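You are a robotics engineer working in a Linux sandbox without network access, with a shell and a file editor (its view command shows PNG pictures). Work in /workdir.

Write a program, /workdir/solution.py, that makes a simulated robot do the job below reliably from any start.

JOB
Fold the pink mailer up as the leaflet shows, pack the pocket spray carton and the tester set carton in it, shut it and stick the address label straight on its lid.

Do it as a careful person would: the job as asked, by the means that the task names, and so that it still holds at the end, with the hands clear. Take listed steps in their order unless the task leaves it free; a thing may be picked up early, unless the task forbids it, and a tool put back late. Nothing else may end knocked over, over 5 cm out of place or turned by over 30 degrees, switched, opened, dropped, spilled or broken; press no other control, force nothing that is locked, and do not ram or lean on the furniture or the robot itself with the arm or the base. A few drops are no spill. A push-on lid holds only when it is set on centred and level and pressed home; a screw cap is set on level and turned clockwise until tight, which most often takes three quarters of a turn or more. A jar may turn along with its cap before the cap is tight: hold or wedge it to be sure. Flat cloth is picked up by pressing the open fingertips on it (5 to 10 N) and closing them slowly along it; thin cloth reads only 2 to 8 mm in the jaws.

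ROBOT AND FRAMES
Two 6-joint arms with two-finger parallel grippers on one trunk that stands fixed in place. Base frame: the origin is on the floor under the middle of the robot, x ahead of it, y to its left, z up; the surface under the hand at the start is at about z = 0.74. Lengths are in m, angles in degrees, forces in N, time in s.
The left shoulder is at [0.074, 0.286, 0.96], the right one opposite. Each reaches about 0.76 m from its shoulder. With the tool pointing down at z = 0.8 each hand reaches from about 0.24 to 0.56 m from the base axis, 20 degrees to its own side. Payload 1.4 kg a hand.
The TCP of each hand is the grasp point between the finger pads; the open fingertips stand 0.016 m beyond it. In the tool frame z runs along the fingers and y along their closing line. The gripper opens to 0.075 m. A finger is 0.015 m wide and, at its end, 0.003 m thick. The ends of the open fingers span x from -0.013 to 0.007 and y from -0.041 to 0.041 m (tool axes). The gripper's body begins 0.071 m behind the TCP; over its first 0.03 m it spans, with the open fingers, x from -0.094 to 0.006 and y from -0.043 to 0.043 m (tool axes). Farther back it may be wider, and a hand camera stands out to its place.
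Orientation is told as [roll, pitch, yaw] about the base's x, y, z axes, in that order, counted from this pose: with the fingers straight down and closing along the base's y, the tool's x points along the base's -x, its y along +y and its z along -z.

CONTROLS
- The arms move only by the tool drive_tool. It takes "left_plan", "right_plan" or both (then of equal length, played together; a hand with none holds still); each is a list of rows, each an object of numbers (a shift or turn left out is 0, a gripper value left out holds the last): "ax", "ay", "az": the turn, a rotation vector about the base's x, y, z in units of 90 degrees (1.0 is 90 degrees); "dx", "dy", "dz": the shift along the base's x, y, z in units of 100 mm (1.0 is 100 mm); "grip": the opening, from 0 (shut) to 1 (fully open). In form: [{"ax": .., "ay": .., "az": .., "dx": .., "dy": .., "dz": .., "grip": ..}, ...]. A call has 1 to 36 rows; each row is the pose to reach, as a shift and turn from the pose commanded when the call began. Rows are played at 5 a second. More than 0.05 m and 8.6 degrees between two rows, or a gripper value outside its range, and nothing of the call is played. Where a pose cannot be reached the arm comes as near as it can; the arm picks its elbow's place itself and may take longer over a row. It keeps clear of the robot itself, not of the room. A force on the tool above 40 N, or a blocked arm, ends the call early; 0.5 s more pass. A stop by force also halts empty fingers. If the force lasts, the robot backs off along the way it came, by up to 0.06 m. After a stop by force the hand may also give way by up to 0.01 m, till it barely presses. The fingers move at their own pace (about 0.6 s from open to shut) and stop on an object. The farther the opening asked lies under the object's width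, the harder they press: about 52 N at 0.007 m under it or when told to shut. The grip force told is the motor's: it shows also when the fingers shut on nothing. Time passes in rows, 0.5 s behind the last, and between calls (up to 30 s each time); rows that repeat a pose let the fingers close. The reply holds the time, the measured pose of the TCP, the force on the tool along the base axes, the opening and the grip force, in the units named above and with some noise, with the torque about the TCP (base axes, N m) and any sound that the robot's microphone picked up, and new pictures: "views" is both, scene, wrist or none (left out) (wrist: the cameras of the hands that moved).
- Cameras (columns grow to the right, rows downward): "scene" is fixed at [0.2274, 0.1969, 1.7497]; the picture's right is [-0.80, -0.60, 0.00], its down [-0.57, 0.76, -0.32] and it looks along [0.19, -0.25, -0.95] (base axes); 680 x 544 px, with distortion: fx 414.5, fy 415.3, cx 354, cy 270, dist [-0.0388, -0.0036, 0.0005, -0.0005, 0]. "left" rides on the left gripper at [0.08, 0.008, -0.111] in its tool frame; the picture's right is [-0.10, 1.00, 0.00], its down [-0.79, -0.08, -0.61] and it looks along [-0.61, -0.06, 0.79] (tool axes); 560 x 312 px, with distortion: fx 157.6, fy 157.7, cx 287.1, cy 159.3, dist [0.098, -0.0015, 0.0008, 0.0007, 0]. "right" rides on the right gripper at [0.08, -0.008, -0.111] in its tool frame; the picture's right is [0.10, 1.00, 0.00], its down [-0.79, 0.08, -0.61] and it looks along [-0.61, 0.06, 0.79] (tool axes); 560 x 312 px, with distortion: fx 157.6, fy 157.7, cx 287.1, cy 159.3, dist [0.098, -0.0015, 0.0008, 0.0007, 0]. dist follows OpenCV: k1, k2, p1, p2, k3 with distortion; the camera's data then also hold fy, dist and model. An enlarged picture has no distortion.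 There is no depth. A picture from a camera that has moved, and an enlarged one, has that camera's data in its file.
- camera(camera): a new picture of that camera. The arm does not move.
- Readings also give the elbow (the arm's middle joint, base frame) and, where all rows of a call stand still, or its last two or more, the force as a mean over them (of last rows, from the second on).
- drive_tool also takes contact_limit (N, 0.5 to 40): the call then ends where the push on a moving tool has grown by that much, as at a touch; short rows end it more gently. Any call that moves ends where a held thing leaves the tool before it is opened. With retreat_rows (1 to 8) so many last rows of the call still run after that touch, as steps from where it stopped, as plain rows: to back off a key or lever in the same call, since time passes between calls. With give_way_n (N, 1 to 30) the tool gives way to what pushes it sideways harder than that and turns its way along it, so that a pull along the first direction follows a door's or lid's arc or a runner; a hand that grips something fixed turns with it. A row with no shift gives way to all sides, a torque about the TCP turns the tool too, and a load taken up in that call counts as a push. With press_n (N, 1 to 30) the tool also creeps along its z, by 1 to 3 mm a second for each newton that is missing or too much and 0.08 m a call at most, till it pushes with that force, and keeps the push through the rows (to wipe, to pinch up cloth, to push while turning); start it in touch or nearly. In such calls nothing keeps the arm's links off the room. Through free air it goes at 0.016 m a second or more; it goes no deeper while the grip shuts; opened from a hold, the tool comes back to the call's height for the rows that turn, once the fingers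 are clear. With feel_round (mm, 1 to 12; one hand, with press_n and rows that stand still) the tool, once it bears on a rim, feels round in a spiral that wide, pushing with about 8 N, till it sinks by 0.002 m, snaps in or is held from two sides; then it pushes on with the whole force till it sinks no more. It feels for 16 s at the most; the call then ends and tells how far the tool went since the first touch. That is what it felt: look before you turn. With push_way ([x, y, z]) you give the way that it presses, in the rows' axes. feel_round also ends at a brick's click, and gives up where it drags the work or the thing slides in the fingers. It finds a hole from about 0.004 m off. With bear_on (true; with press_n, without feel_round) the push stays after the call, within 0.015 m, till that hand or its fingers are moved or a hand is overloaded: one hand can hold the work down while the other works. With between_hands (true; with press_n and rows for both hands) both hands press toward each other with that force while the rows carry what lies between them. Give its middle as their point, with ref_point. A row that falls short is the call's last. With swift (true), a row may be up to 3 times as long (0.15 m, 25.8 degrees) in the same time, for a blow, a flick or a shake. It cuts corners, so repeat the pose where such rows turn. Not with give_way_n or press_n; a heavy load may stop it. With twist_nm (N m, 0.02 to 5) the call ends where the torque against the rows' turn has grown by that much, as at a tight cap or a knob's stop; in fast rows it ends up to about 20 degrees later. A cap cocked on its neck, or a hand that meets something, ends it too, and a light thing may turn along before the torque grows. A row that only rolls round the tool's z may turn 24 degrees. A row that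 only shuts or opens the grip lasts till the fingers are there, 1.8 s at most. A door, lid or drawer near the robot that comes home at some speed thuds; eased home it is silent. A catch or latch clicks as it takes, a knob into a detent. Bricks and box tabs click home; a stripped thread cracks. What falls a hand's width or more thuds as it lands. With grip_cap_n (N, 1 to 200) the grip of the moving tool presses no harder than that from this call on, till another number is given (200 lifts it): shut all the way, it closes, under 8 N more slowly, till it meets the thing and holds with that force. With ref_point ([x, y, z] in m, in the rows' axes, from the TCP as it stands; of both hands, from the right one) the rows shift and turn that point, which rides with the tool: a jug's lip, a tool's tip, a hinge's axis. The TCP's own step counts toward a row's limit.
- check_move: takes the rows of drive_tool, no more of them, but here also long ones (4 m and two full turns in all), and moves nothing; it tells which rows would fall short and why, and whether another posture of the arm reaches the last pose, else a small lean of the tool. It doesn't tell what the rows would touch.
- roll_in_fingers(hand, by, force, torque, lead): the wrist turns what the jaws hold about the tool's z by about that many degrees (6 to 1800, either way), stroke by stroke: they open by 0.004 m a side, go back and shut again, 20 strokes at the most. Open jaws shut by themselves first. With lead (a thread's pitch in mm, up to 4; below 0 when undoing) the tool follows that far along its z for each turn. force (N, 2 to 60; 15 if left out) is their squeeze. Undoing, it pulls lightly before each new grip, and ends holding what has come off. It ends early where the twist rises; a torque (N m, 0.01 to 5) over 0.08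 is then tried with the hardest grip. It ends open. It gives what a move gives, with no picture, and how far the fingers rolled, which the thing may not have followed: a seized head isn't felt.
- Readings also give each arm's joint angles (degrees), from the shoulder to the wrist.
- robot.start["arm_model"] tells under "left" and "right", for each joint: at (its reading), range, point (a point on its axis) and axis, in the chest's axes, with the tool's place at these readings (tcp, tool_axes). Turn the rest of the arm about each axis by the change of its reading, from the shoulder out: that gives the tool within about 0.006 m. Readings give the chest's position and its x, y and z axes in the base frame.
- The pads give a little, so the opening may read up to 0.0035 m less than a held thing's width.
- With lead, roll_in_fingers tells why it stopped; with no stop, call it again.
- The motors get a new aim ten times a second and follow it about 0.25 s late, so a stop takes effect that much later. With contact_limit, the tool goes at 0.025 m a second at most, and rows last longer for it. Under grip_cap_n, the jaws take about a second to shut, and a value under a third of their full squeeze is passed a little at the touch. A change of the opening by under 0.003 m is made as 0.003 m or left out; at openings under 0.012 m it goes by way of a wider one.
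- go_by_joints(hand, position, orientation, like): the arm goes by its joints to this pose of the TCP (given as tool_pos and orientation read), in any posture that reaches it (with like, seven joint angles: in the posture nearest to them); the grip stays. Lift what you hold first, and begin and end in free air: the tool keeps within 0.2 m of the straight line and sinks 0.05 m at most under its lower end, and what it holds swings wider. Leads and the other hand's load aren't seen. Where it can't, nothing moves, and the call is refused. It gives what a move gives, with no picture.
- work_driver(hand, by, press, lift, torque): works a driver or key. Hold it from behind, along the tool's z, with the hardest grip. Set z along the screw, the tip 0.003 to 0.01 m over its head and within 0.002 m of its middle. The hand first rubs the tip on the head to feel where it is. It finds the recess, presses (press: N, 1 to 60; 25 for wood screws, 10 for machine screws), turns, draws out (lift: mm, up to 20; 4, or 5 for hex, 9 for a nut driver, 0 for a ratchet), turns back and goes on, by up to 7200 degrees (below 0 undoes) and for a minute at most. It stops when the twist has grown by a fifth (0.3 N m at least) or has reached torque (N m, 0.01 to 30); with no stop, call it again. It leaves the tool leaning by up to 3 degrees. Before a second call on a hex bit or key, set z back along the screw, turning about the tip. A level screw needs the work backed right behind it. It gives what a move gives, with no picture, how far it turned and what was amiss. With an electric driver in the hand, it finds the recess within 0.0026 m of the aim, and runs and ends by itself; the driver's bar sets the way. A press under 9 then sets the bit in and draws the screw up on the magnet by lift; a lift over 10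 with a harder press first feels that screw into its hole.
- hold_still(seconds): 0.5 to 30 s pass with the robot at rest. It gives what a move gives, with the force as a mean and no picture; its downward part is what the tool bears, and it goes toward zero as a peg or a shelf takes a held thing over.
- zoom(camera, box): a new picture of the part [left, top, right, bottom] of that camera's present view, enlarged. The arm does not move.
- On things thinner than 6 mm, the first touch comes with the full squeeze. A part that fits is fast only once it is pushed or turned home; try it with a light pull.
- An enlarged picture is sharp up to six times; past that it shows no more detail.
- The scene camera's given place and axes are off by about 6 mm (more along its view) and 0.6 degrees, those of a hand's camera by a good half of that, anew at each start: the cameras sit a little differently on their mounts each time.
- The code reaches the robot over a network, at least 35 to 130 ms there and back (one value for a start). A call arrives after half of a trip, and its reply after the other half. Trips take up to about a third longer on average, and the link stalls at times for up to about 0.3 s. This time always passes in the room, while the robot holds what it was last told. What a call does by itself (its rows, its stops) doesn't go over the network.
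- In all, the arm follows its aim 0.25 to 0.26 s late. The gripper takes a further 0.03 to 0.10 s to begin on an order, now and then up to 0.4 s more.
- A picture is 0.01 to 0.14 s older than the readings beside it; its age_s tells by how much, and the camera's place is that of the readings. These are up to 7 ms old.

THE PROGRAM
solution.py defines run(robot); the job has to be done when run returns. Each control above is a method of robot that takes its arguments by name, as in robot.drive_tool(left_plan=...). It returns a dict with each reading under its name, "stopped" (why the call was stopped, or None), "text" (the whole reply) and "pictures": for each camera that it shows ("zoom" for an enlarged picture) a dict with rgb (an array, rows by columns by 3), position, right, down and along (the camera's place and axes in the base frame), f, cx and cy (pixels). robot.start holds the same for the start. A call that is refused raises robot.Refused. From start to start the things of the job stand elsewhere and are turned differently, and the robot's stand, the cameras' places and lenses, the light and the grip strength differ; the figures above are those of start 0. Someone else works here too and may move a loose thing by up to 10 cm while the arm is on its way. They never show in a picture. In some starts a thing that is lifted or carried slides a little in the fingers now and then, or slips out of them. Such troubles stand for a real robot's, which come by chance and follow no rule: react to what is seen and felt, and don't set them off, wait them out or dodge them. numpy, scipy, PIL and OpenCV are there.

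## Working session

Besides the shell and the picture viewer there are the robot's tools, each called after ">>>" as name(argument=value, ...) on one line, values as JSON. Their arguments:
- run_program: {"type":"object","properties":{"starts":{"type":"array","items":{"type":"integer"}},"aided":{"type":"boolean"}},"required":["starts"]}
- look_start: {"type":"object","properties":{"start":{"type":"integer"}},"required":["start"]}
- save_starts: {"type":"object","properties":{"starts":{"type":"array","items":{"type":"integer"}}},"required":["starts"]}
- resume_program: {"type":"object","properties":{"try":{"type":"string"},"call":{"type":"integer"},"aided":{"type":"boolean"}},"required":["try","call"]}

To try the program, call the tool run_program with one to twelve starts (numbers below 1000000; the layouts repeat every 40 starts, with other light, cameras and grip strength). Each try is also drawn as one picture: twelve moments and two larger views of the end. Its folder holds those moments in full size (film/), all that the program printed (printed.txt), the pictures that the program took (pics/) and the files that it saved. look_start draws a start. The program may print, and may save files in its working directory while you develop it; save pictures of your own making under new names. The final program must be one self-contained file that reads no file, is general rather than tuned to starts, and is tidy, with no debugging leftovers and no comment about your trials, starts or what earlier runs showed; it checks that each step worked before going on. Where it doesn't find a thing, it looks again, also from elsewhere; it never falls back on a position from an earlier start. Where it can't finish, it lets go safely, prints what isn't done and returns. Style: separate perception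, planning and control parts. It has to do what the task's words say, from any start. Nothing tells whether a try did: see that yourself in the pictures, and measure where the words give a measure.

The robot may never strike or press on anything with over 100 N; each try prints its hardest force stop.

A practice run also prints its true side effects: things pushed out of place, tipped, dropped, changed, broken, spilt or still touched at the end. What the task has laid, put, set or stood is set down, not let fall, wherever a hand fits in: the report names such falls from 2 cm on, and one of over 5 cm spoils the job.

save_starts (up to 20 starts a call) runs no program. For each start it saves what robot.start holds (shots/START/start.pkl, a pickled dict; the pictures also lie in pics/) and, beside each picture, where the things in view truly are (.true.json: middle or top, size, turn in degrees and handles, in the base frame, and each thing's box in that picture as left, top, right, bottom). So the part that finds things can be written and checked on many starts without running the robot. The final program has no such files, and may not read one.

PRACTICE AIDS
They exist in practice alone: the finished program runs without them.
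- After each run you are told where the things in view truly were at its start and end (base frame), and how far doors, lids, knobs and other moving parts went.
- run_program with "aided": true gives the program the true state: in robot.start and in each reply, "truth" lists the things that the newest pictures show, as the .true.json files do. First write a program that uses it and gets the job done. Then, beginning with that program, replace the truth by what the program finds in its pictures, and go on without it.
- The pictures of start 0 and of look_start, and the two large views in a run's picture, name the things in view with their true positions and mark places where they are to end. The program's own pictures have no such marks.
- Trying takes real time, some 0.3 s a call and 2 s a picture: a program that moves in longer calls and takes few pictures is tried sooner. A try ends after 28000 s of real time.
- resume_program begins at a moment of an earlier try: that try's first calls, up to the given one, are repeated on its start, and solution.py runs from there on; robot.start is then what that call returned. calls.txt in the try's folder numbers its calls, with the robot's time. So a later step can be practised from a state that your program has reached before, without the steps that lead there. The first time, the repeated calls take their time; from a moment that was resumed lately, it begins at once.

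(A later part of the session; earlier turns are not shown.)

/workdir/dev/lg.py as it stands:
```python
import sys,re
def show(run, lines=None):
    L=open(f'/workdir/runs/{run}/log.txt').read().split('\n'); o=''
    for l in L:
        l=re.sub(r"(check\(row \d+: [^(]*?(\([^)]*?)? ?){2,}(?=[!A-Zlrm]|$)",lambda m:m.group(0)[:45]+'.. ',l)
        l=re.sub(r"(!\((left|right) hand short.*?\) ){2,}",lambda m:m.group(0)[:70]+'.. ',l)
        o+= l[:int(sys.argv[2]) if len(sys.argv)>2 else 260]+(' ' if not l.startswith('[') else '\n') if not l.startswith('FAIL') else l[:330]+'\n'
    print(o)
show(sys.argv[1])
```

>>> run_program(starts=[18,10,11,12,15,57], aided=true)

```text
start 18: the program ran to its end; ended at 1229 s after 597 calls; force stops 0; side effects: none; picture: runs/144_start18/film.png
truly, at the start (base frame, m): pink mailer middle [0.431, 0.048, 0.741], turned -116.0 degrees; pocket spray carton middle [0.38, 0.272, 0.749], turned -138.0 degrees; pink mailer inside top [0.434, 0.047, 0.742], turned -116.0 degrees; tester set carton middle [0.62, 0.22, 0.748], turned 113.0 degrees; address label middle [0.298, -0.241, 0.815], turned -87.0 degrees; pink mailer right inner wall middle [0.351, -0.113, 0.741], turned to -0.0 degrees (shut 90.0, open 0.0); pink mailer right wall top middle [0.365, -0.085, 0.741], turned to -0.0 degrees (shut 90.0, open 0.0); pink mailer right outer wall middle [0.379, -0.056, 0.741], turned to -0.0 degrees (shut 90.0, open 0.0); label feeder middle [0.341, -0.239, 0.777], turned -87.0 degrees; pink mailer right front ear middle [0.313, -0.012, 0.741], turned to -0.0 degrees (shut 90.0, open 0.0); pink mailer left front ear middle [0.407, 0.179, 0.741], turned to -0.0 degrees (shut 90.0, open 0.0); pink mailer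 right back ear middle [0.454, -0.082, 0.741], turned to 0.0 degrees (shut 90.0, open 0.0); pink mailer front wall middle [0.359, 0.084, 0.741], turned to 0.0 degrees (shut 90.0, open 0.0); pink mailer left outer wall middle [0.482, 0.153, 0.741], turned to -0.0 degrees (shut 90.0, open 0.0); pink mailer left wall top middle [0.497, 0.182, 0.741], turned to -0.0 degrees (shut 90.0, open 0.0); pink mailer left inner wall middle [0.511, 0.21, 0.741], turned to -0.0 degrees (shut 90.0, open 0.0)
truly, at the end (base frame, m): pink mailer middle [0.401, 0.017, 0.741], turned -88.0 degrees; address label middle [0.411, -0.008, 0.799], turned -88.0 degrees; label feeder middle [0.341, -0.239, 0.777], turned -87.0 degrees; pink mailer right wall top middle [0.403, -0.067, 0.8], turned to 92.4 degrees (shut 90.0, open 0.0); pink mailer left wall top middle [0.398, 0.102, 0.8], turned to 83.5 degrees (shut 90.0, open 0.0)
truly, parts that move: pink mailer right inner wall turns from 90 (shut) to 0 (open) degrees: -0 at the start, -0 to 108.2 on the way, 86.9 at the end; pink mailer right wall top turns from 90 (shut) to 0 (open) degrees: -0 at the start, -0.4 to 92.7 on the way, 92.4 at the end; pink mailer right outer wall turns from 90 (shut) to 0 (open) degrees: -0 at the start, -0.1 to 90.4 on the way, 89.5 at the end; pink mailer right front ear turns from 90 (shut) to 0 (open) degrees: -0 at the start, -7.9 to 138.7 on the way, 89.4 at the end; pink mailer left front ear turns from 90 (shut) to 0 (open) degrees: -0 at the start, -7.9 to 139.7 on the way, 89.4 at the end; pink mailer right back ear turns from 90 (shut) to 0 (open) degrees: 0 at the start, -4.3 to 146.3 on the way, 89.5 at the end; pink mailer front wall turns from 90 (shut) to 0 (open) degrees: 0 at the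 start, 0 to 140 on the way, 89.4 at the end; pink mailer left outer wall turns from 90 (shut) to 0 (open) degrees: -0 at the start, -0 to 90.4 on the way, 89.6 at the end
END t=1229 i-96 t-84 sp(9,-4,178)z11 te(-0,-5,179)z29 la(25,9,-0)z59

start 10: the program ran to its end; ended at 1293 s after 621 calls; force stops 0; side effects: pocket spray carton was let fall 3 cm into its place; picture: runs/144_start10/film.png
truly, at the start (base frame, m): pink mailer middle [0.519, 0.053, 0.741], turned 161.0 degrees; pocket spray carton middle [0.397, 0.32, 0.749], turned -111.0 degrees; pink mailer inside top [0.518, 0.049, 0.742], turned 161.0 degrees; tester set carton middle [0.558, 0.33, 0.748], turned -47.0 degrees; address label middle [0.433, -0.325, 0.815], turned -90.0 degrees; pink mailer right lid wing middle [0.374, -0.067, 0.741], turned to 0.0 degrees (shut 90.0, open 0.0); pink mailer right inner wall middle [0.349, 0.111, 0.741], turned to -0.0 degrees (shut 90.0, open 0.0); pink mailer right back ear middle [0.393, 0.013, 0.741], turned to 0.0 degrees (shut 90.0, open 0.0); pink mailer right wall top middle [0.378, 0.101, 0.741], turned to -0.0 degrees (shut 90.0, open 0.0); pink mailer tuck flap middle [0.443, -0.17, 0.741], turned to -0.0 degrees (shut 90.0, open 0.0); pink mailer right outer wall middle [0.409, 0.091, 0.741], turned to -0.0 degrees (shut 90.0, open 0.0); pink mailer lid middle [0.467, -0.098, 0.741], turned to -0.0 degrees (shut 90.0, open 0.0); pink mailer right front ear middle [0.444, 0.162, 0.741], turned to -0.0 degrees (shut 90.0, open 0.0); pink mailer back wall middle [0.493, -0.023, 0.741], turned to -0.0 degrees (shut 90.0, open 0.0); label feeder middle [0.476, -0.325, 0.777], turned -90.0 degrees; pink mailer front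 wall middle [0.545, 0.129, 0.741], turned to 0.0 degrees (shut 90.0, open 0.0)
truly, at the end (base frame, m): pink mailer middle [0.427, 0.012, 0.741], turned -83.0 degrees; pink mailer inside top [0.431, 0.012, 0.742], turned -83.0 degrees; tester set carton middle [0.425, 0.009, 0.769], turned -83.0 degrees; address label middle [0.433, -0.325, 0.815], turned -90.0 degrees; label feeder middle [0.476, -0.325, 0.777], turned -90.0 degrees
truly, parts that move: pink mailer right lid wing turns from 90 (shut) to 0 (open) degrees: 0 at the start, 0 to 162.3 on the way, 96.1 at the end; pink mailer right inner wall turns from 90 (shut) to 0 (open) degrees: -0 at the start, -0 to 109.6 on the way, 91.8 at the end; pink mailer right back ear turns from 90 (shut) to 0 (open) degrees: 0 at the start, -5.5 to 160.7 on the way, 89.5 at the end; pink mailer right wall top turns from 90 (shut) to 0 (open) degrees: -0 at the start, -0.1 to 87.5 on the way, 87.2 at the end; pink mailer tuck flap turns from 90 (shut) to 0 (open) degrees: -0 at the start, -3.1 to 131.4 on the way, 58.9 at the end; pink mailer right outer wall turns from 90 (shut) to 0 (open) degrees: -0 at the start, -0.2 to 90.2 on the way, 89.5 at the end; pink mailer lid turns from 90 (shut) to 0 (open) degrees: -0 at the start, -12.2 to 86.9 on the way, 54 at the end; pink mailer right front ear turns from 90 (shut) to 0 (open) degrees: -0 at the start, -9.8 to 134.3 on the way, 89.5 at the end
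FAIL fold_ears r: a front ear does not stay in r<-2,0,-1> m<-1,-0,-1 fe+75/75> fe+=75
FAIL fold_ears r: a front ear does not stay in CLEAR@231(a front ear does not stay in) l<0,-4,-1> r<-0,0,-1> m<-0,0,-1 fe+75/80> F=88 fe+=80
FAIL shut_lid l: the lid does not stay shut l<-1,-3,-1 w+108/96> m<-3,-2,-0 L55/53> B=91 L=53 T=68
FAIL shut_lid l: the lid does not stay shut CLEAR@571(the lid does not stay shut) l<-1,-3,-0> m<-2,-3,-1 L50/54 T71/59> T=59
FAIL shut_lid l: the lid does not stay shut CLEAR@592(the lid does not stay shut) l<-1,-4,-0> m<-3,-3,-0 L56/54> 
GAVE UP in step 20: the lid does not stay shut
END t=1292 i-95 L54 t-84 T59 sp(7,15,180)z11 te(3,-2,-0)z29 la(335,-35,-7)z75

start 11: the program ran to its end; ended at 1141 s after 529 calls; force stops 0; side effects: none; picture: runs/144_start11/film.png
truly, at the start (base frame, m): pink mailer middle [0.407, -0.054, 0.741], turned 8.0 degrees; pocket spray carton middle [0.256, 0.326, 0.749], turned 38.0 degrees; pink mailer inside top [0.406, -0.05, 0.742], turned 8.0 degrees; tester set carton middle [0.409, 0.368, 0.748], turned -105.0 degrees; address label middle [0.333, -0.275, 0.815], turned -90.0 degrees; pink mailer left front ear middle [0.313, -0.148, 0.741], turned to -0.0 degrees (shut 90.0, open 0.0); pink mailer left outer wall middle [0.292, -0.071, 0.741], turned to -0.0 degrees (shut 90.0, open 0.0); pink mailer left wall top middle [0.26, -0.076, 0.741], turned to -0.0 degrees (shut 90.0, open 0.0); label feeder middle [0.376, -0.275, 0.777], turned -90.0 degrees; pink mailer left inner wall middle [0.229, -0.08, 0.741], turned to -0.0 degrees (shut 90.0, open 0.0); pink mailer front wall middle [0.419, -0.133, 0.741], turned to -0.0 degrees (shut 90.0, open 0.0); pink mailer left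 back ear middle [0.29, 0.009, 0.741], turned to 0.0 degrees (shut 90.0, open 0.0); pink mailer left lid wing middle [0.286, 0.09, 0.741], turned to 0.0 degrees (shut 90.0, open 0.0); pink mailer tuck flap middle [0.373, 0.179, 0.741], turned to -0.0 degrees (shut 90.0, open 0.0); pink mailer lid middle [0.384, 0.104, 0.741], turned to -0.0 degrees (shut 90.0, open 0.0); pink mailer back wall middle [0.395, 0.026, 0.741], turned to -0.0 degrees (shut 90.0, open 0.0)
truly, at the end (base frame, m): pink mailer middle [0.4, 0.02, 0.741], turned -91.0 degrees; address label middle [0.394, 0.003, 0.799], turned -91.0 degrees; label feeder middle [0.376, -0.275, 0.777], turned -90.0 degrees; pink mailer left wall top middle [0.401, 0.104, 0.8], turned to 83.1 degrees (shut 90.0, open 0.0)
truly, parts that move: pink mailer left front ear turns from 90 (shut) to 0 (open) degrees: -0 at the start, -21.4 to 146.2 on the way, 89.4 at the end; pink mailer left outer wall turns from 90 (shut) to 0 (open) degrees: -0 at the start, -0 to 90.4 on the way, 89.6 at the end; pink mailer left wall top turns from 90 (shut) to 0 (open) degrees: -0 at the start, -0 to 92.4 on the way, 83.1 at the end; pink mailer left inner wall turns from 90 (shut) to 0 (open) degrees: -0 at the start, -0 to 108.9 on the way, 96.1 at the end; pink mailer front wall turns from 90 (shut) to 0 (open) degrees: -0 at the start, -0 to 145.3 on the way, 89.4 at the end; pink mailer left back ear turns from 90 (shut) to 0 (open) degrees: 0 at the start, -5.6 to 144.5 on the way, 89.5 at the end; pink mailer left lid wing turns from 90 (shut) to 0 (open) degrees: 0 at the start, 0 to 169 on the way, 100.1 at the end; pink mailer tuck flap turns from 90 (shut) to 0 (open) degrees: -0 at the start, -2.8 to 115 on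 the way, 88.1 at the end
END t=1141 i-96 t-83 sp(0,0,2)z11 te(1,-9,-178)z29 la(17,-6,0)z59

start 12: the program ran to its end; ended at 1119 s after 530 calls; force stops 0; side effects: none; picture: runs/144_start12/film.png
truly, at the start (base frame, m): pink mailer middle [0.447, 0.026, 0.741], turned -68.0 degrees; pocket spray carton middle [0.4, 0.293, 0.749], turned 7.0 degrees; pink mailer inside top [0.451, 0.027, 0.742], turned -68.0 degrees; tester set carton middle [0.5, 0.311, 0.748], turned -100.0 degrees; address label middle [0.527, -0.339, 0.815], turned -74.0 degrees; pink mailer right front ear middle [0.413, -0.102, 0.741], turned to -0.0 degrees (shut 90.0, open 0.0); pink mailer front wall middle [0.372, -0.004, 0.741], turned to 0.0 degrees (shut 90.0, open 0.0); pink mailer right outer wall middle [0.49, -0.082, 0.741], turned to -0.0 degrees (shut 90.0, open 0.0); pink mailer left front ear middle [0.334, 0.096, 0.741], turned to -0.0 degrees (shut 90.0, open 0.0); pink mailer right wall top middle [0.502, -0.112, 0.741], turned to -0.0 degrees (shut 90.0, open 0.0); pink mailer right inner wall middle [0.513, -0.141, 0.741], turned to -0.0 degrees (shut 90.0, open 0.0); pink mailer left inner wall middle [0.38, 0.193, 0.741], turned to -0.0 degrees (shut 90.0, open 0.0); pink mailer left wall top middle [0.392, 0.164, 0.741], turned to -0.0 degrees (shut 90.0, open 0.0); pink mailer left outer wall middle [0.404, 0.134, 0.741], turned to -0.0 degrees (shut 90.0, open 0.0); pink mailer right back ear middle [0.56, -0.044, 0.741], turned to 0.0 degrees (shut 90.0, open 0.0); pink mailer back wall middle [0.522, 0.056, 0.741], turned to -0.0 degrees (shut 90.0, open 0.0)
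truly, at the end (base frame, m): pink mailer middle [0.405, -0.005, 0.741], turned -93.0 degrees; address label middle [0.407, -0.024, 0.799], turned -92.0 degrees; label feeder middle [0.568, -0.327, 0.777], turned -74.0 degrees
truly, parts that move: pink mailer right front ear turns from 90 (shut) to 0 (open) degrees: -0 at the start, -14.2 to 143 on the way, 89.4 at the end; pink mailer front wall turns from 90 (shut) to 0 (open) degrees: 0 at the start, 0 to 143.1 on the way, 89.4 at the end; pink mailer right outer wall turns from 90 (shut) to 0 (open) degrees: -0 at the start, -0 to 90.4 on the way, 89.5 at the end; pink mailer left front ear turns from 90 (shut) to 0 (open) degrees: -0 at the start, -14.2 to 142.1 on the way, 89.4 at the end; pink mailer right wall top turns from 90 (shut) to 0 (open) degrees: -0 at the start, -0 to 91.7 on the way, 91.5 at the end; pink mailer right inner wall turns from 90 (shut) to 0 (open) degrees: -0 at the start, -0 to 109.4 on the way, 87.8 at the end; pink mailer left inner wall turns from 90 (shut) to 0 (open) degrees: -0 at the start, -0.1 to 108.8 on the way, 95.2 at the end; pink mailer left wall top turns from 90 (shut) to 0 (open) degrees: -0 at the start, -0.1 to 89.2 on the way, 84 at the end
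END t=1118 i-95 t-84 sp(6,4,0)z11 te(0,-5,-179)z29 la(19,3,1)z59

start 15: the program ran to its end; ended at 1134 s after 546 calls; force stops 0; side effects: none; picture: runs/144_start15/film.png
truly, at the start (base frame, m): pink mailer middle [0.356, 0.013, 0.741], turned -105.0 degrees; pocket spray carton middle [0.317, 0.301, 0.749], turned 79.0 degrees; pink mailer inside top [0.36, 0.012, 0.742], turned -105.0 degrees; tester set carton middle [0.447, 0.301, 0.748], turned 22.0 degrees; address label middle [0.32, -0.312, 0.815], turned -104.0 degrees; pink mailer right outer wall middle [0.326, -0.1, 0.741], turned to -0.0 degrees (shut 90.0, open 0.0); pink mailer right wall top middle [0.318, -0.131, 0.741], turned to -0.0 degrees (shut 90.0, open 0.0); pink mailer right front ear middle [0.253, -0.07, 0.741], turned to -0.0 degrees (shut 90.0, open 0.0); pink mailer right inner wall middle [0.31, -0.161, 0.741], turned to -0.0 degrees (shut 90.0, open 0.0); pink mailer right back ear middle [0.405, -0.11, 0.741], turned to 0.0 degrees (shut 90.0, open 0.0); pink mailer front wall middle [0.279, 0.033, 0.741], turned to 0.0 degrees (shut 90.0, open 0.0); pink mailer back wall middle [0.434, -0.008, 0.741], turned to -0.0 degrees (shut 90.0, open 0.0); pink mailer right lid wing middle [0.486, -0.124, 0.741], turned to 0.0 degrees (shut 90.0, open 0.0); pink mailer left inner wall middle [0.402, 0.187, 0.741], turned to -0.0 degrees (shut 90.0, open 0.0); pink mailer left wall top middle [0.394, 0.156, 0.741], turned to -0.0 degrees (shut 90.0, open 0.0); pink mailer left front ear middle [0.307, 0.136, 0.741], turned to -0.0 degrees (shut 90.0, open 0.0)
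truly, at the end (base frame, m): pink mailer middle [0.402, 0.001, 0.741], turned -92.0 degrees; address label middle [0.399, -0.016, 0.799], turned -93.0 degrees; label feeder middle [0.362, -0.322, 0.777], turned -104.0 degrees; pink mailer left wall top middle [0.406, 0.085, 0.8], turned to 94.6 degrees (shut 90.0, open 0.0); pink mailer right wall top middle [0.399, -0.084, 0.8], turned to 91.6 degrees (shut 90.0, open 0.0)
truly, parts that move: pink mailer right outer wall turns from 90 (shut) to 0 (open) degrees: -0 at the start, -0.1 to 90.3 on the way, 89.5 at the end; pink mailer right wall top turns from 90 (shut) to 0 (open) degrees: -0 at the start, -0 to 91.9 on the way, 91.6 at the end; pink mailer right front ear turns from 90 (shut) to 0 (open) degrees: -0 at the start, -14.3 to 148.2 on the way, 89.4 at the end; pink mailer right inner wall turns from 90 (shut) to 0 (open) degrees: -0 at the start, -0.1 to 109.2 on the way, 87.7 at the end; pink mailer right back ear turns from 90 (shut) to 0 (open) degrees: 0 at the start, -5.8 to 135.9 on the way, 89.5 at the end; pink mailer front wall turns from 90 (shut) to 0 (open) degrees: 0 at the start, 0 to 143.1 on the way, 89.4 at the end; pink mailer back wall turns from 90 (shut) to 0 (open) degrees: -0 at the start, -0.1 to 138.9 on the way, 91 at the end; pink mailer right lid wing turns from 90 (shut) to 0 (open) degrees: 0 at the start, -0.8 to 169.3 on the way, 100.4 at the end
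END t=1133 i-84 t-95 sp(1,0,-0)z11 te(-3,-0,-0)z29 la(17,-2,-1)z59

start 57: the program ran to its end; ended at 1169 s after 563 calls; force stops 0; side effects: none; picture: runs/144_start57/film.png
truly, at the start (base frame, m): pink mailer middle [0.33, -0.009, 0.741], turned -153.0 degrees; pocket spray carton middle [0.281, 0.172, 0.749], turned 77.0 degrees; pink mailer inside top [0.332, -0.013, 0.742], turned -153.0 degrees; tester set carton middle [0.472, 0.195, 0.748], turned 159.0 degrees; address label middle [0.412, -0.329, 0.815], turned -128.0 degrees; pink mailer right back ear middle [0.271, -0.128, 0.741], turned to 0.0 degrees (shut 90.0, open 0.0); pink mailer front wall middle [0.294, 0.062, 0.741], turned to 0.0 degrees (shut 90.0, open 0.0); pink mailer left front ear middle [0.389, 0.11, 0.741], turned to -0.0 degrees (shut 90.0, open 0.0); pink mailer right lid wing middle [0.315, -0.197, 0.741], turned to 0.0 degrees (shut 90.0, open 0.0); pink mailer back wall middle [0.367, -0.081, 0.741], turned to -0.0 degrees (shut 90.0, open 0.0); pink mailer lid middle [0.403, -0.151, 0.741], turned to -0.0 degrees (shut 90.0, open 0.0); pink mailer right outer wall middle [0.226, -0.062, 0.741], turned to -0.0 degrees (shut 90.0, open 0.0); pink mailer right wall top middle [0.198, -0.076, 0.741], turned to -0.0 degrees (shut 90.0, open 0.0); pink mailer left outer wall middle [0.434, 0.044, 0.741], turned to -0.0 degrees (shut 90.0, open 0.0); pink mailer right inner wall middle [0.17, -0.091, 0.741], turned to -0.0 degrees (shut 90.0, open 0.0); pink mailer left wall top middle [0.463, 0.058, 0.741], turned to -0.0 degrees (shut 90.0, open 0.0)
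truly, at the end (base frame, m): pink mailer middle [0.4, -0.009, 0.741], turned -93.0 degrees; address label middle [0.398, -0.031, 0.799], turned -93.0 degrees; label feeder middle [0.446, -0.356, 0.777], turned -128.0 degrees; pink mailer left wall top middle [0.405, 0.075, 0.8], turned to 83.6 degrees (shut 90.0, open 0.0); pink mailer left front ear middle [0.375, 0.076, 0.769], turned to 89.4 degrees (shut 90.0, open 0.0)
truly, parts that move: pink mailer right back ear turns from 90 (shut) to 0 (open) degrees: 0 at the start, -10.1 to 140.6 on the way, 89.5 at the end; pink mailer front wall turns from 90 (shut) to 0 (open) degrees: 0 at the start, 0 to 142.7 on the way, 89.4 at the end; pink mailer left front ear turns from 90 (shut) to 0 (open) degrees: -0 at the start, -13.3 to 138.3 on the way, 89.4 at the end; pink mailer right lid wing turns from 90 (shut) to 0 (open) degrees: 0 at the start, 0 to 169.7 on the way, 100.6 at the end; pink mailer back wall turns from 90 (shut) to 0 (open) degrees: -0 at the start, -0.1 to 141.1 on the way, 91 at the end; pink mailer lid turns from 90 (shut) to 0 (open) degrees: -0 at the start, -13.5 to 91.5 on the way, 91.5 at the end; pink mailer right outer wall turns from 90 (shut) to 0 (open) degrees: -0 at the start, -0 to 90.4 on the way, 89.5 at the end; pink mailer right wall top turns from 90 (shut) to 0 (open) degrees: -0 at the start, -0 to 90.7 on the way, 90.4 at the end
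END t=1168 i-96 t-84 sp(4,3,-178)z11 te(0,-5,-179)z29 la(22,-1,-0)z59
```

```bash
cd /workdir && wc -l src/*.py && python dev/lg.py 144_start10 220 | tail -n 40
```

```text
   193 src/a_base.py
   154 src/b_arm.py
   523 src/c_see.py
   124 src/e_plan.py
   390 src/f_moves.py
   253 src/f_places.py
   250 src/g_ctrl.py
   107 src/h_job.py
   192 src/i_eyes.py
   410 src/j_steps.py
    14 src/k_run.py
  2610 total
calibrate  put_aside spray la<6,-8,-0> sp<-1,1,0> te<1,0,-1> la<6,-8,-0> !!STOP@41(stopped in row 4 (left hand): the arm was blocked (hand on something o) sp<-2,-1,-0> MOVED sp<-3,-2,-0> sp<-1,1,0>  lay_out_blank(438,-12,4)  calibrate  [s3 133]
raise_back_wall r<-3,-2,0> l<-3,-1,-0> m<-0,-0,-1 B80/81> B=81 L=5 [s4 165]
raise_front_wall l<1,-0,-1> r<-1,-2,-1> m<0,0,-0 F84/84> B=77 F=84 [s5 205]
bring l front(405,90,-90) l<1,1,-0> B=75 F=86 [s6 218]
FAIL fold_ears r: a front ear does not stay in r<-2,0,-1> m<-1,-0,-1 fe+75/75> fe+=75
FAIL fold_ears r: a front ear does not stay in CLEAR@231(a front ear does not stay in) l<0,-4,-1> r<-0,0,-1> m<-0,0,-1 fe+75/80> F=88 fe+=80
fold_ears r CLEAR@260(a front ear does not stay in) l<1,-4,-1> r<-1,0,-1 F74/89> m<-1,-1,-1 fe+80/80 F75/89> l<-0,-3,-1 F74/84> r<-1,1,-1 F74/84> m<-1,0,0 F76/84 be+90/95> m<-1,0,0 fe+80/80 F76/84> B=87 be+=95 F=84 [s7 317]
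roll_side_wall r r<-0,1,0 F75/84> m<1,1,-1 fe+80/89 o+90/90> B=85 be+=89 F=82 fe+=89 i+=101 L=9 o+=90 t+=78 [s8 339]
lock_side_wall r r<2,1,-1> !(heard: click) B=88 F=88 i+=95 t+=85 [s9 349]
bring r front(405,75,-90) r<2,-1,-0> F=90 L=6 [s10 362]
fold_ears l l<-0,-3,-1> m<-0,-3,-1 fe-90/86> l<-1,-3,-1> m<-0,-4,-1 fe-90/77 be-85/81> m<-0,-4,-1 fe-80/77> be-=81 fe-=77 [s11 392]
roll_side_wall l l<0,-3,-1> !!STOP@404(stopped in row 29 (left hand): the held thing left the tool; the comma) !(heard: click) m<0,0,0 fe-80/89 o-90/90> B=89 be-=89 fe-=89 i-=95 o-=90 t-=84 [s12 416]
lock_side_wall l L=4 [s13 418]
pack spray l<-2,-3,-1> sp<-0,1,-1> !(the left forearm leant on something, up to 5 N) sp<1,3,0>  [s14 444]
pack tester l<-3,-4,0> te<0,1,-0> MOVED l<-3,-3,0> te<-1,-0,-0>  [s15 474]
bring r tuck(390,0,-90) r<0,-1,-0> MOVED r<2,1,-0> T=-3 [s16 494]
fold_wing l l<0,-2,-1> m<-1,-3,-1 w-95/94> w-=94 [s17 509]
fold_wing r l<-1,-4,-0> MOVED l<-3,-3,-0> r<2,-2,-1 w-107/94> m<3,-1,-0 w+100/96> w+=96 [s18 543]
fold_tuck l m<-3,-0,-1 T50/49> i+=92 L=-0 t+=88 T=49 [s19 556]
FAIL shut_lid l: the lid does not stay shut l<-1,-3,-1 w+108/96> m<-3,-2,-0 L55/53> B=91 L=53 T=68
FAIL shut_lid l: the lid does not stay shut CLEAR@571(the lid does not stay shut) l<-1,-3,-0> m<-2,-3,-1 L50/54 T71/59> T=59
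FAIL shut_lid l: the lid does not stay shut CLEAR@592(the lid does not stay shut) l<-1,-4,-0> m<-3,-3,-0 L56/54> 
GAVE UP in step 20: the lid does not stay shut END t=1292 i-95 L54 t-84 T59 sp(7,15,180)z11 te(3,-2,-0)z29 la(335,-35,-7)z75 {'name': 'address label', 'centre': [0.433, -0.325, 0.815], 'size': [0.06, 0.08, 0.0], 'yaw': -90.0, 'tilt': 0, 'foot_top_z': [0.815, 0.816]}  
```

```bash
cd /workdir && cat src/j_steps.py
```

```text
# ============================================================== control: the steps

DRAG_FORCE = 13
CARTON_GRIP = 20
DOUBLE_WALL = 9
EAR_IN = 77
PRISED_LID = 4
SKIMMING = 2


class Handling(Eyes):
    """Taking hold of the mailer and the cartons and moving them about."""

    def __init__(self, robot):
        super().__init__(robot)
        self.berth = None

    def strayed(self):
        """Whether the mailer has left the place that it was brought to."""
        return apart(self.base, self.berth) > 30

    def hold(self, hand, place, path=None):
        """Press on the mailer's base, or pinch it at one of the GRIPS and slide it along `path` or to its berth."""
        def way():
            steeper = steepening(self.base)
            return pinch_way(hand, place, self.folds, steeper) if place in GRIPS else hold_down_way(hand, steeper)

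        if self.holds.get(hand, [None])[0] != place:
            self.park(OTHER[hand])
            stops = self.approach_mailer(hand, way)
            self.holds[hand] = place, (way()[0].tool - way()[1].tool)[:3, 3]
            self.go(hand, *stops)
        if place in GRIPS:
            self.require_card(hand)
            if path is not None or self.strayed():
                self.slide(hand, [self.berth] if path is None else path)
            self.go(hand, Stop(push=STEADYING))

    def slide(self, hand, path):
        """Take the pinched mailer through these poses."""
        held = inverse(self.base) @ self.rig[hand].aim.tool
        self.go(hand, Stop(), *(Stop(base @ held, speed=80) for base in path))
        self.base = self.berth = path[-1]
        self.require_card(hand)

    def require_card(self, hand):
        require(0.6 < self.rig[hand].gap < 5, 'the fingers missed the card')

    def route(self, stage, mover):
        """The path to a better place for a stage, with cartons cleared off it; None if this one will do."""
        self.check_cartons()
        for _ in range(4):
            goal = stage.best_place(self.table, self.places)
            here, there = stage.rating(np.array([self.base, goal]), self.table, self.places)
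            stays = here < there + (2.5 if apart(self.base, goal) > 15 else 25)
            path = self.base[None] if stays else plan_slide(mover, self.base, goal, self.table, self.places)
            swept = np.vstack([stage.swept(path[-1:]), mover.swept(path)])
            blocking = [name for name in CARTONS if name in self.places
                        and in_the_way(name, self.places[name], swept)]
            if not blocking:
                break
            self.insist(self.put_aside, blocking[0], swept)
        return path if len(path) > 1 else None

    def drag(self, path):
        """Press both hands on the flat blank and draw it along as much of a path as they can."""
        tools, pressed = plan_drag(path, self.table, self.obstacles()), UP * -DRAG_FORCE
        for hand in HANDS:
            self.travel(hand, Stop(pose(UP * 35) @ tools[hand][0], 0))
        landings, pulls = {}, {}
        for hand in HANDS:
            down, steps = Stop(tools[hand][0], speed=LANDING), np.diff(tools[hand][:, :3, 3], axis=0)
            drags = steps / np.maximum(np.linalg.norm(steps, axis=1, keepdims=True), 3) * DRAG_FORCE / 2
            landings[hand] = [down.moved(UP * 16, speed=80), down, down.but(push=pressed)]
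            pulls[hand] = [Stop(tool, push=pressed + drag, speed=70) for tool, drag in zip(tools[hand][1:], drags)]
        self.move(landings)
        with suppress(Failure):
            self.move(pulls, in_step=True)
            for _ in range(3):
                self.move({hand: [Stop(push=arm.aim.push + arm.push_for(arm.lag * (1, 1, 0)), rest=0.4)]
                           for hand, arm in self.rig.arms.items()})
            self.move({hand: [Stop(push=pressed)] for hand in HANDS})
        self.base = path[len(tools['left']) - 1]
        self.move({hand: [Stop(self.rig[hand].tool), Stop(pose(UP * 40) @ self.rig[hand].tool)] for hand in HANDS})

    def lay_out_blank(self):
        stage, mover = wall_stage(), Stage(LID_LEFT, {}, {}, np.array([(0, 41, 0)]) + BASE_CORNERS / 2)
        for _ in range(8):
            self.find_blank()
            path = self.route(stage, mover)
            if path is None:
                self.berth = self.base
                return
            self.drag(path)
        raise Failure('the blank does not follow the hands')

    def bring(self, stage, hand, place):
        """Pinch the mailer and slide it to where there is room for a stage."""
        steeper = steepening(self.base)
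        mover = Stage(stage.facing, self.folds, {hand: pinch_way(hand, place, self.folds, steeper)[-1:]})
        path = self.route(stage, mover)
        self.berth = self.base
        self.hold(hand, place, path)
        if steeper > 4:
            self.let_go(hand)

    def carton_room(self, name):
        return Room('left', hand_balls(CARTONS[name][1] + 20), self.obstacles(name) + mailer_blocks(self.base, self.folds))

    def draw_nearer(self, name):
        """Press on a carton that cannot be gripped where it lies, and slide it to a better place."""
        top = apply(self.places[name], UP * CARTONS[name][2])
        shift, rotation = plan_nudge(self.carton_room(name), self.table, top)
        pull = unit(shift)
        above, down, pressed = press_on(top, rotation, 7)
        self.travel('left', above.moved(UP * 15))
        self.go('left', above, down, pressed, pressed.moved(shift, push=pressed.push + pull * 3, speed=50),
                Stop(push=pressed.push))
        self.places[name] = pose(shift) @ self.places[name]
        self.back_off('left', UP * 40)

    def get_within_reach(self, name, goal_of):
        for _ in range(4):
            if plan_carry(self.carton_room(name), name, self.places[name], goal_of())[0] > 0:
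                break
            self.draw_nearer(name)
            self.look_at(name)

    def has_carton(self, name):
        return abs(self.rig['left'].gap - CARTONS[name][1]) < 6

    def pick_up(self, name, goal_of):
        """Lift a carton by a grip that suits its goal. Gives the tool in its axes, and the goal."""
        def plan():
            return plan_carry(self.carton_room(name), name, self.places[name], goal_of())

        def way():
            ease, held, _ = plan()
            require(ease >= 0, f'the {name} carton cannot be reached')
            grip = Stop(held, CARTONS[name][1] + 20, speed=50)
            return [grip.moved(UP * 35), grip.moved(UP * 24), grip]

        self.get_within_reach(name, goal_of)
        above, grip = self.approach('left', lambda: self.look_at(name), way, (SHAPES[name], self.places[name], {}))
        self.go('left', above, grip)
        self.go('left', Stop(gap=0, rest=1.2), grip_cap_n=CARTON_GRIP)
        self.go('left', grip.moved(UP * 25, gap=0))
        return plan()[1:]

    @contextmanager
    def carrying(self, name, held):
        """The moves inside take a lifted carton to its goal, where it is let go; or else it is put back."""
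        arm, origin = self.rig['left'], self.places.pop(name)
        arm.cargo = carton_balls(name, held)
        try:
            require(self.has_carton(name), f'the {name} carton slipped from the fingers')
            yield
        except Failure:
            self.places[name] = origin
            if self.has_carton(name):
                above, low = setting_way(origin, held, 25)
                self.travel('left', above)
                self.go('left', low)
            raise
        finally:
            arm.cargo = NO_BALLS
            self.go('left', Stop(gap=CARTONS[name][1] + 5, rest=0.6), grip_cap_n=FULL_GRIP)
            self.back_off('left', (arm.tool @ inverse(held))[:3, 2] * 80)

    def set_down(self, name, low):
        require(self.has_carton(name), f'the {name} carton slipped from the fingers')
        self.go('left', low)

    def put_aside(self, name, swept):
        self.park('right')
        self.look_at(name)
        self.get_within_reach(name, lambda: self.places[name])
        spot = plan_parking(self.carton_room(name), name, self.table, self.places, swept)
        held, goal = self.pick_up(name, lambda: spot)
        with self.carrying(name, held):
            above, low = setting_way(pose(UP * 1.5) @ goal, held, 25)
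            self.travel('left', above)
            self.set_down(name, low)
            self.places[name] = goal
        self.look_at(name)
        self.park('left')


class Job(Handling):
    """The steps of the leaflet. Each looks at what it has done and fails if that is not right."""

    def __init__(self, robot):
        super().__init__(robot)
        self.label_grip = None

    def raise_back_wall(self):
        flat = self.folds.get('back', 0) < 10
        self.hold('right', 'base')
        if flat and self.strayed():
            self.lay_out_blank()
            self.hold('right', 'base')
        self.look('left')
        with self.folding(['scene', 'right'], ['back'], WALLS_UP['back'], range(0, 101, 4)):
            if flat:
                loosen, pinch, swing = prise_way()
                self.work('left', loosen)
                self.play('left', [stop.moved(UP * (SKIMMING - self.rig['left'].lag[2])) for stop in pinch])
                self.require_card('left')
                self.folds['lid'] = PRISED_LID
                self.play('left', swing + back_wall_way())
            else:
                self.work('left', back_wall_way())
        require(self.folds['back'] > 70, 'the back wall does not stand')

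    def get_under_front_wall(self, under):
        """The left hand tilts the mailer by its lid for the right one, and then holds it down."""
        self.hold('left', 'lid')
        tilt, standing = tilt_way(self.folds, steepening(self.base)), self.folds
        self.folds = {**standing, 'back': 88}
        self.look('right')
        self.travel('right', under[0].placed(self.base))
        self.play('left', tilt)
        self.play('right', under[1:])
        self.play('left', tilt[-2:0:-1])
        self.let_go('left')
        self.work('left', hold_down_way('left', steepening(self.base)))
        self.folds = {**standing, 'back': standing['back'] - 6}
        self.holds['left'] = 'base', UP * 14

    def raise_front_wall(self):
        under, rise, bend = front_wall_way()
        with self.folding(['scene', 'right'], ['front'], WALLS_UP['front'], range(0, 101, 4)):
            if self.folds.get('front', 0) < 25:
                self.get_under_front_wall(under)
            else:
                self.hold('left', 'base')
                self.work('right', under)
            self.play('right', rise)
            self.play('left', step_back_way(steepening(self.base)))
            self.holds['left'] = 'base', vec(0, -18, 22)
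            self.play('right', bend)
            self.folds.update(FRONT_EARS_SPRUNG)
        require(self.folds['front'] > 72, 'the front wall does not stand')

    def fold_ear(self, hand, wall):
        ear = f'{wall} ear{MARK[hand]}'
        self.hold(OTHER[hand], 'lid' if (hand, wall) == ('right', 'back') else 'front')
        self.look(hand)
        with self.folding([hand], [ear], 90, range(0, 125, 5)):
            self.work(hand, ear_way(hand, wall))
        require(self.folds[ear] > EAR_IN, f'a {wall} ear does not stay in')

    def fold_ears(self, hand):
        front, back = (f'{wall} ear{MARK[hand]}' for wall in ('front', 'back'))
        if self.folds.get(front, 0) < EAR_IN:
            self.fold_ear(hand, 'front')
        if self.folds.get(back, 0) < EAR_IN:
            self.fold_ear(hand, 'back')
            self.measure([hand], [front], range(0, 125, 5), 20)
        if self.folds[front] < EAR_IN:
            self.fold_ear(hand, 'front')

    def scoop_side_flap(self, hand):
        """The other hand lifts the mailer, so that this one gets under the flap."""
        holder, (way, lifts) = OTHER[hand], scoop_way(hand)
        held = self.rig[holder].aim
        loose = held.but(push=(0, 0, 0), speed=80)
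        self.travel(hand, way[0].placed(self.base))
        self.go(holder, loose, loose.moved(UP * lifts[0]))
        self.play(hand, way[1:2])
        self.move({holder: [loose.moved(UP * lift, speed=200) for lift in lifts[2:]],
                   hand: [stop.placed(self.base).but(speed=200) for stop in way[2:]]}, in_step=True)
        self.go(holder, loose.but(speed=LANDING), held.moved(self.base[:3, 1] * -2 * (hand == 'right')))
        self.require_card(holder)

    def seat_tab(self, hand):
        """Lean on the inner wall, then free the outer one: the pad drags the tab into its slot."""
        holder, arm = OTHER[hand], self.rig[hand]
        outward = self.base[:3, 0] * -SIDE[hand]
        held, leaning = self.rig[holder].aim, Stop(arm.tool, push=outward * 7.5 + arm.tool[:3, 2] * 6 - UP * 5)
        self.move({hand: [leaning], holder: [Stop(push=outward * -4 - UP * 12)]})
        self.go(hand, leaning.moved(outward * 4 - UP * 2, gap=15, rest=0.8))
        self.move({hand: [Stop(arm.tool)], holder: [held]})
        self.go(hand, Stop(gap=24, rest=0.4))
        self.back_off(hand, arm.tool[:3, 2] * -75)

    def roll_side_wall(self, hand):
        flap = [name + MARK[hand] for name in ('outer', 'top', 'inner')]
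        self.hold(OTHER[hand], 'lid' if hand == 'right' else 'front')
        self.look(hand)
        self.rig.heard = ''
        curled = self.folds.get(flap[0], 0) > 20
        *roll, squeeze = roll_way(hand, curled)
        with self.folding([hand], flap, 90, (0, 25, 50, 90)):
            if curled:
                self.work(hand, roll)
            else:
                self.scoop_side_flap(hand)
                self.play(hand, roll)
            self.play(hand, [squeeze])
            if self.rig[hand].gap > DOUBLE_WALL:
                self.play(hand, [*roll[-2:], squeeze])
            require(self.rig[hand].gap > CARD * 2, 'the fingers missed the side wall')
            self.seat_tab(hand)
        require(self.folds[flap[0]] > 80, 'a side wall does not stay up')
        self.folds.update(side_folded(hand))

    def lock_side_wall(self, hand):
        if 'click' not in self.rig.heard:
            self.hold(OTHER[hand], 'lid' if hand == 'right' else 'front')
            self.look(hand)
            self.work(hand, click_way(hand))
        require('click' in self.rig.heard, 'a side wall does not lock')
        self.park(hand)

    def pack(self, name):
        self.park('right')
        self.look('left')
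        self.look_at(name)
        if not in_tray(name, self.places[name], self.base):
            held, goal = self.pick_up(name, lambda: packed_place(name, self.base))
            goal = inverse(self.base) @ goal
            with self.carrying(name, held):
                self.set_down(name, *self.approach_mailer('left', lambda: setting_way(goal, held, 70), True))
                self.places[name] = self.base @ pose(goal[:3, 3] * (1, 1, 0) + UP * RESTING_HEIGHT[name])
            self.look_at(name)
        require(in_tray(name, self.places[name], self.base), f'the {name} carton is not in the mailer')
        del self.places[name]

    def fold_wing(self, hand):
        wing = 'wing' + MARK[hand]
        self.hold(OTHER[hand], 'tuck')
        self.look(hand)
        with self.folding([hand], [wing], 100, range(0, 135, 5), 130):
            self.work(hand, wing_way(hand))
        require(self.folds[wing] > 85, 'a wing does not stay in')
        self.park(hand)

    def fold_tuck(self, hand):
        self.hold(hand, 'tuck')
        with self.folding([hand], ['tuck'], 48, range(0, 95, 5), 170):
            self.work(OTHER[hand], anchor_way(OTHER[hand]))
            self.holds[OTHER[hand]] = 'rim', UP * 30
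            self.play(hand, tuck_way(hand))
            del self.holds[hand]
            self.park(OTHER[hand])
        require(self.folds['tuck'] > 25, 'the tuck flap does not stay bent')

    def shut_lid(self, hand):
        way = self.approach_mailer(hand, lambda: lid_way(hand, self.folds))
        with self.folding([hand], ['lid'], 90, range(0, 95, 5), 50):
            self.go(hand, *way, grip_cap_n=10)
            self.go(hand, Stop(), grip_cap_n=FULL_GRIP)
            self.folds.update(SHUT)
        if self.folds['lid'] < 66:
            self.folds.update({'tuck': 55, 'wing+': 100, 'wing-': 100})
        require(self.folds['lid'] > 84, 'the lid does not stay shut')
        self.park(hand)

    def take_label(self):
        self.look('right')
        self.go('right', *self.approach('right', lambda: self.look_at('label'), self.label_grip.take_way))

    def lay_label(self):
        arm, way = self.rig['right'], [stop.placed(LABEL_SPOT) for stop in self.label_grip.lay_way()]
        arm.cargo = self.label_grip.label_balls()
        self.go('right', *self.approach_mailer('right', lambda: way, True))
        arm.cargo = NO_BALLS

    def press_label(self):
        self.go('right', *self.approach('right', self.look_at_lid, smooth_way))
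        label = self.look_at_lid()[1]
        require(on_lid(inverse(self.base) @ label), 'the label does not lie straight on the lid')

    def get_ready(self):
        self.insist(self.calibrate, HIGH_LOOKS)
        self.find_things()
        self.insist(self.lay_out_blank)
        self.insist(self.calibrate, CLOSE_LOOKS)

    def fold_walls(self):
        self.insist(self.raise_back_wall, tries=5)
        self.insist(self.raise_front_wall)

    def fold_sides(self):
        for hand in ('right', 'left'):
            self.insist(self.bring, side_stage(hand), OTHER[hand], 'front')
            self.insist(self.fold_ears, hand, tries=4)
            self.insist(self.roll_side_wall, hand)
            self.insist(self.lock_side_wall, hand)
        self.folds.update(TRAY)

    def pack_cartons(self):
        for name in CARTONS:
            self.insist(self.pack, name, tries=4)

    def shut(self):
        hand, self.label_grip = plan_finish(self.table, self.places['label'])
        self.insist(self.bring, lid_stage(hand, self.label_grip), OTHER[hand], 'tuck')
        self.insist(self.fold_wing, hand)
        self.insist(self.fold_wing, OTHER[hand])
        self.insist(self.fold_tuck, hand)
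        self.insist(self.shut_lid, hand)

    def label(self):
        self.insist(self.take_label)
        self.insist(self.lay_label, tries=1)
        self.insist(self.press_label, tries=2)
```

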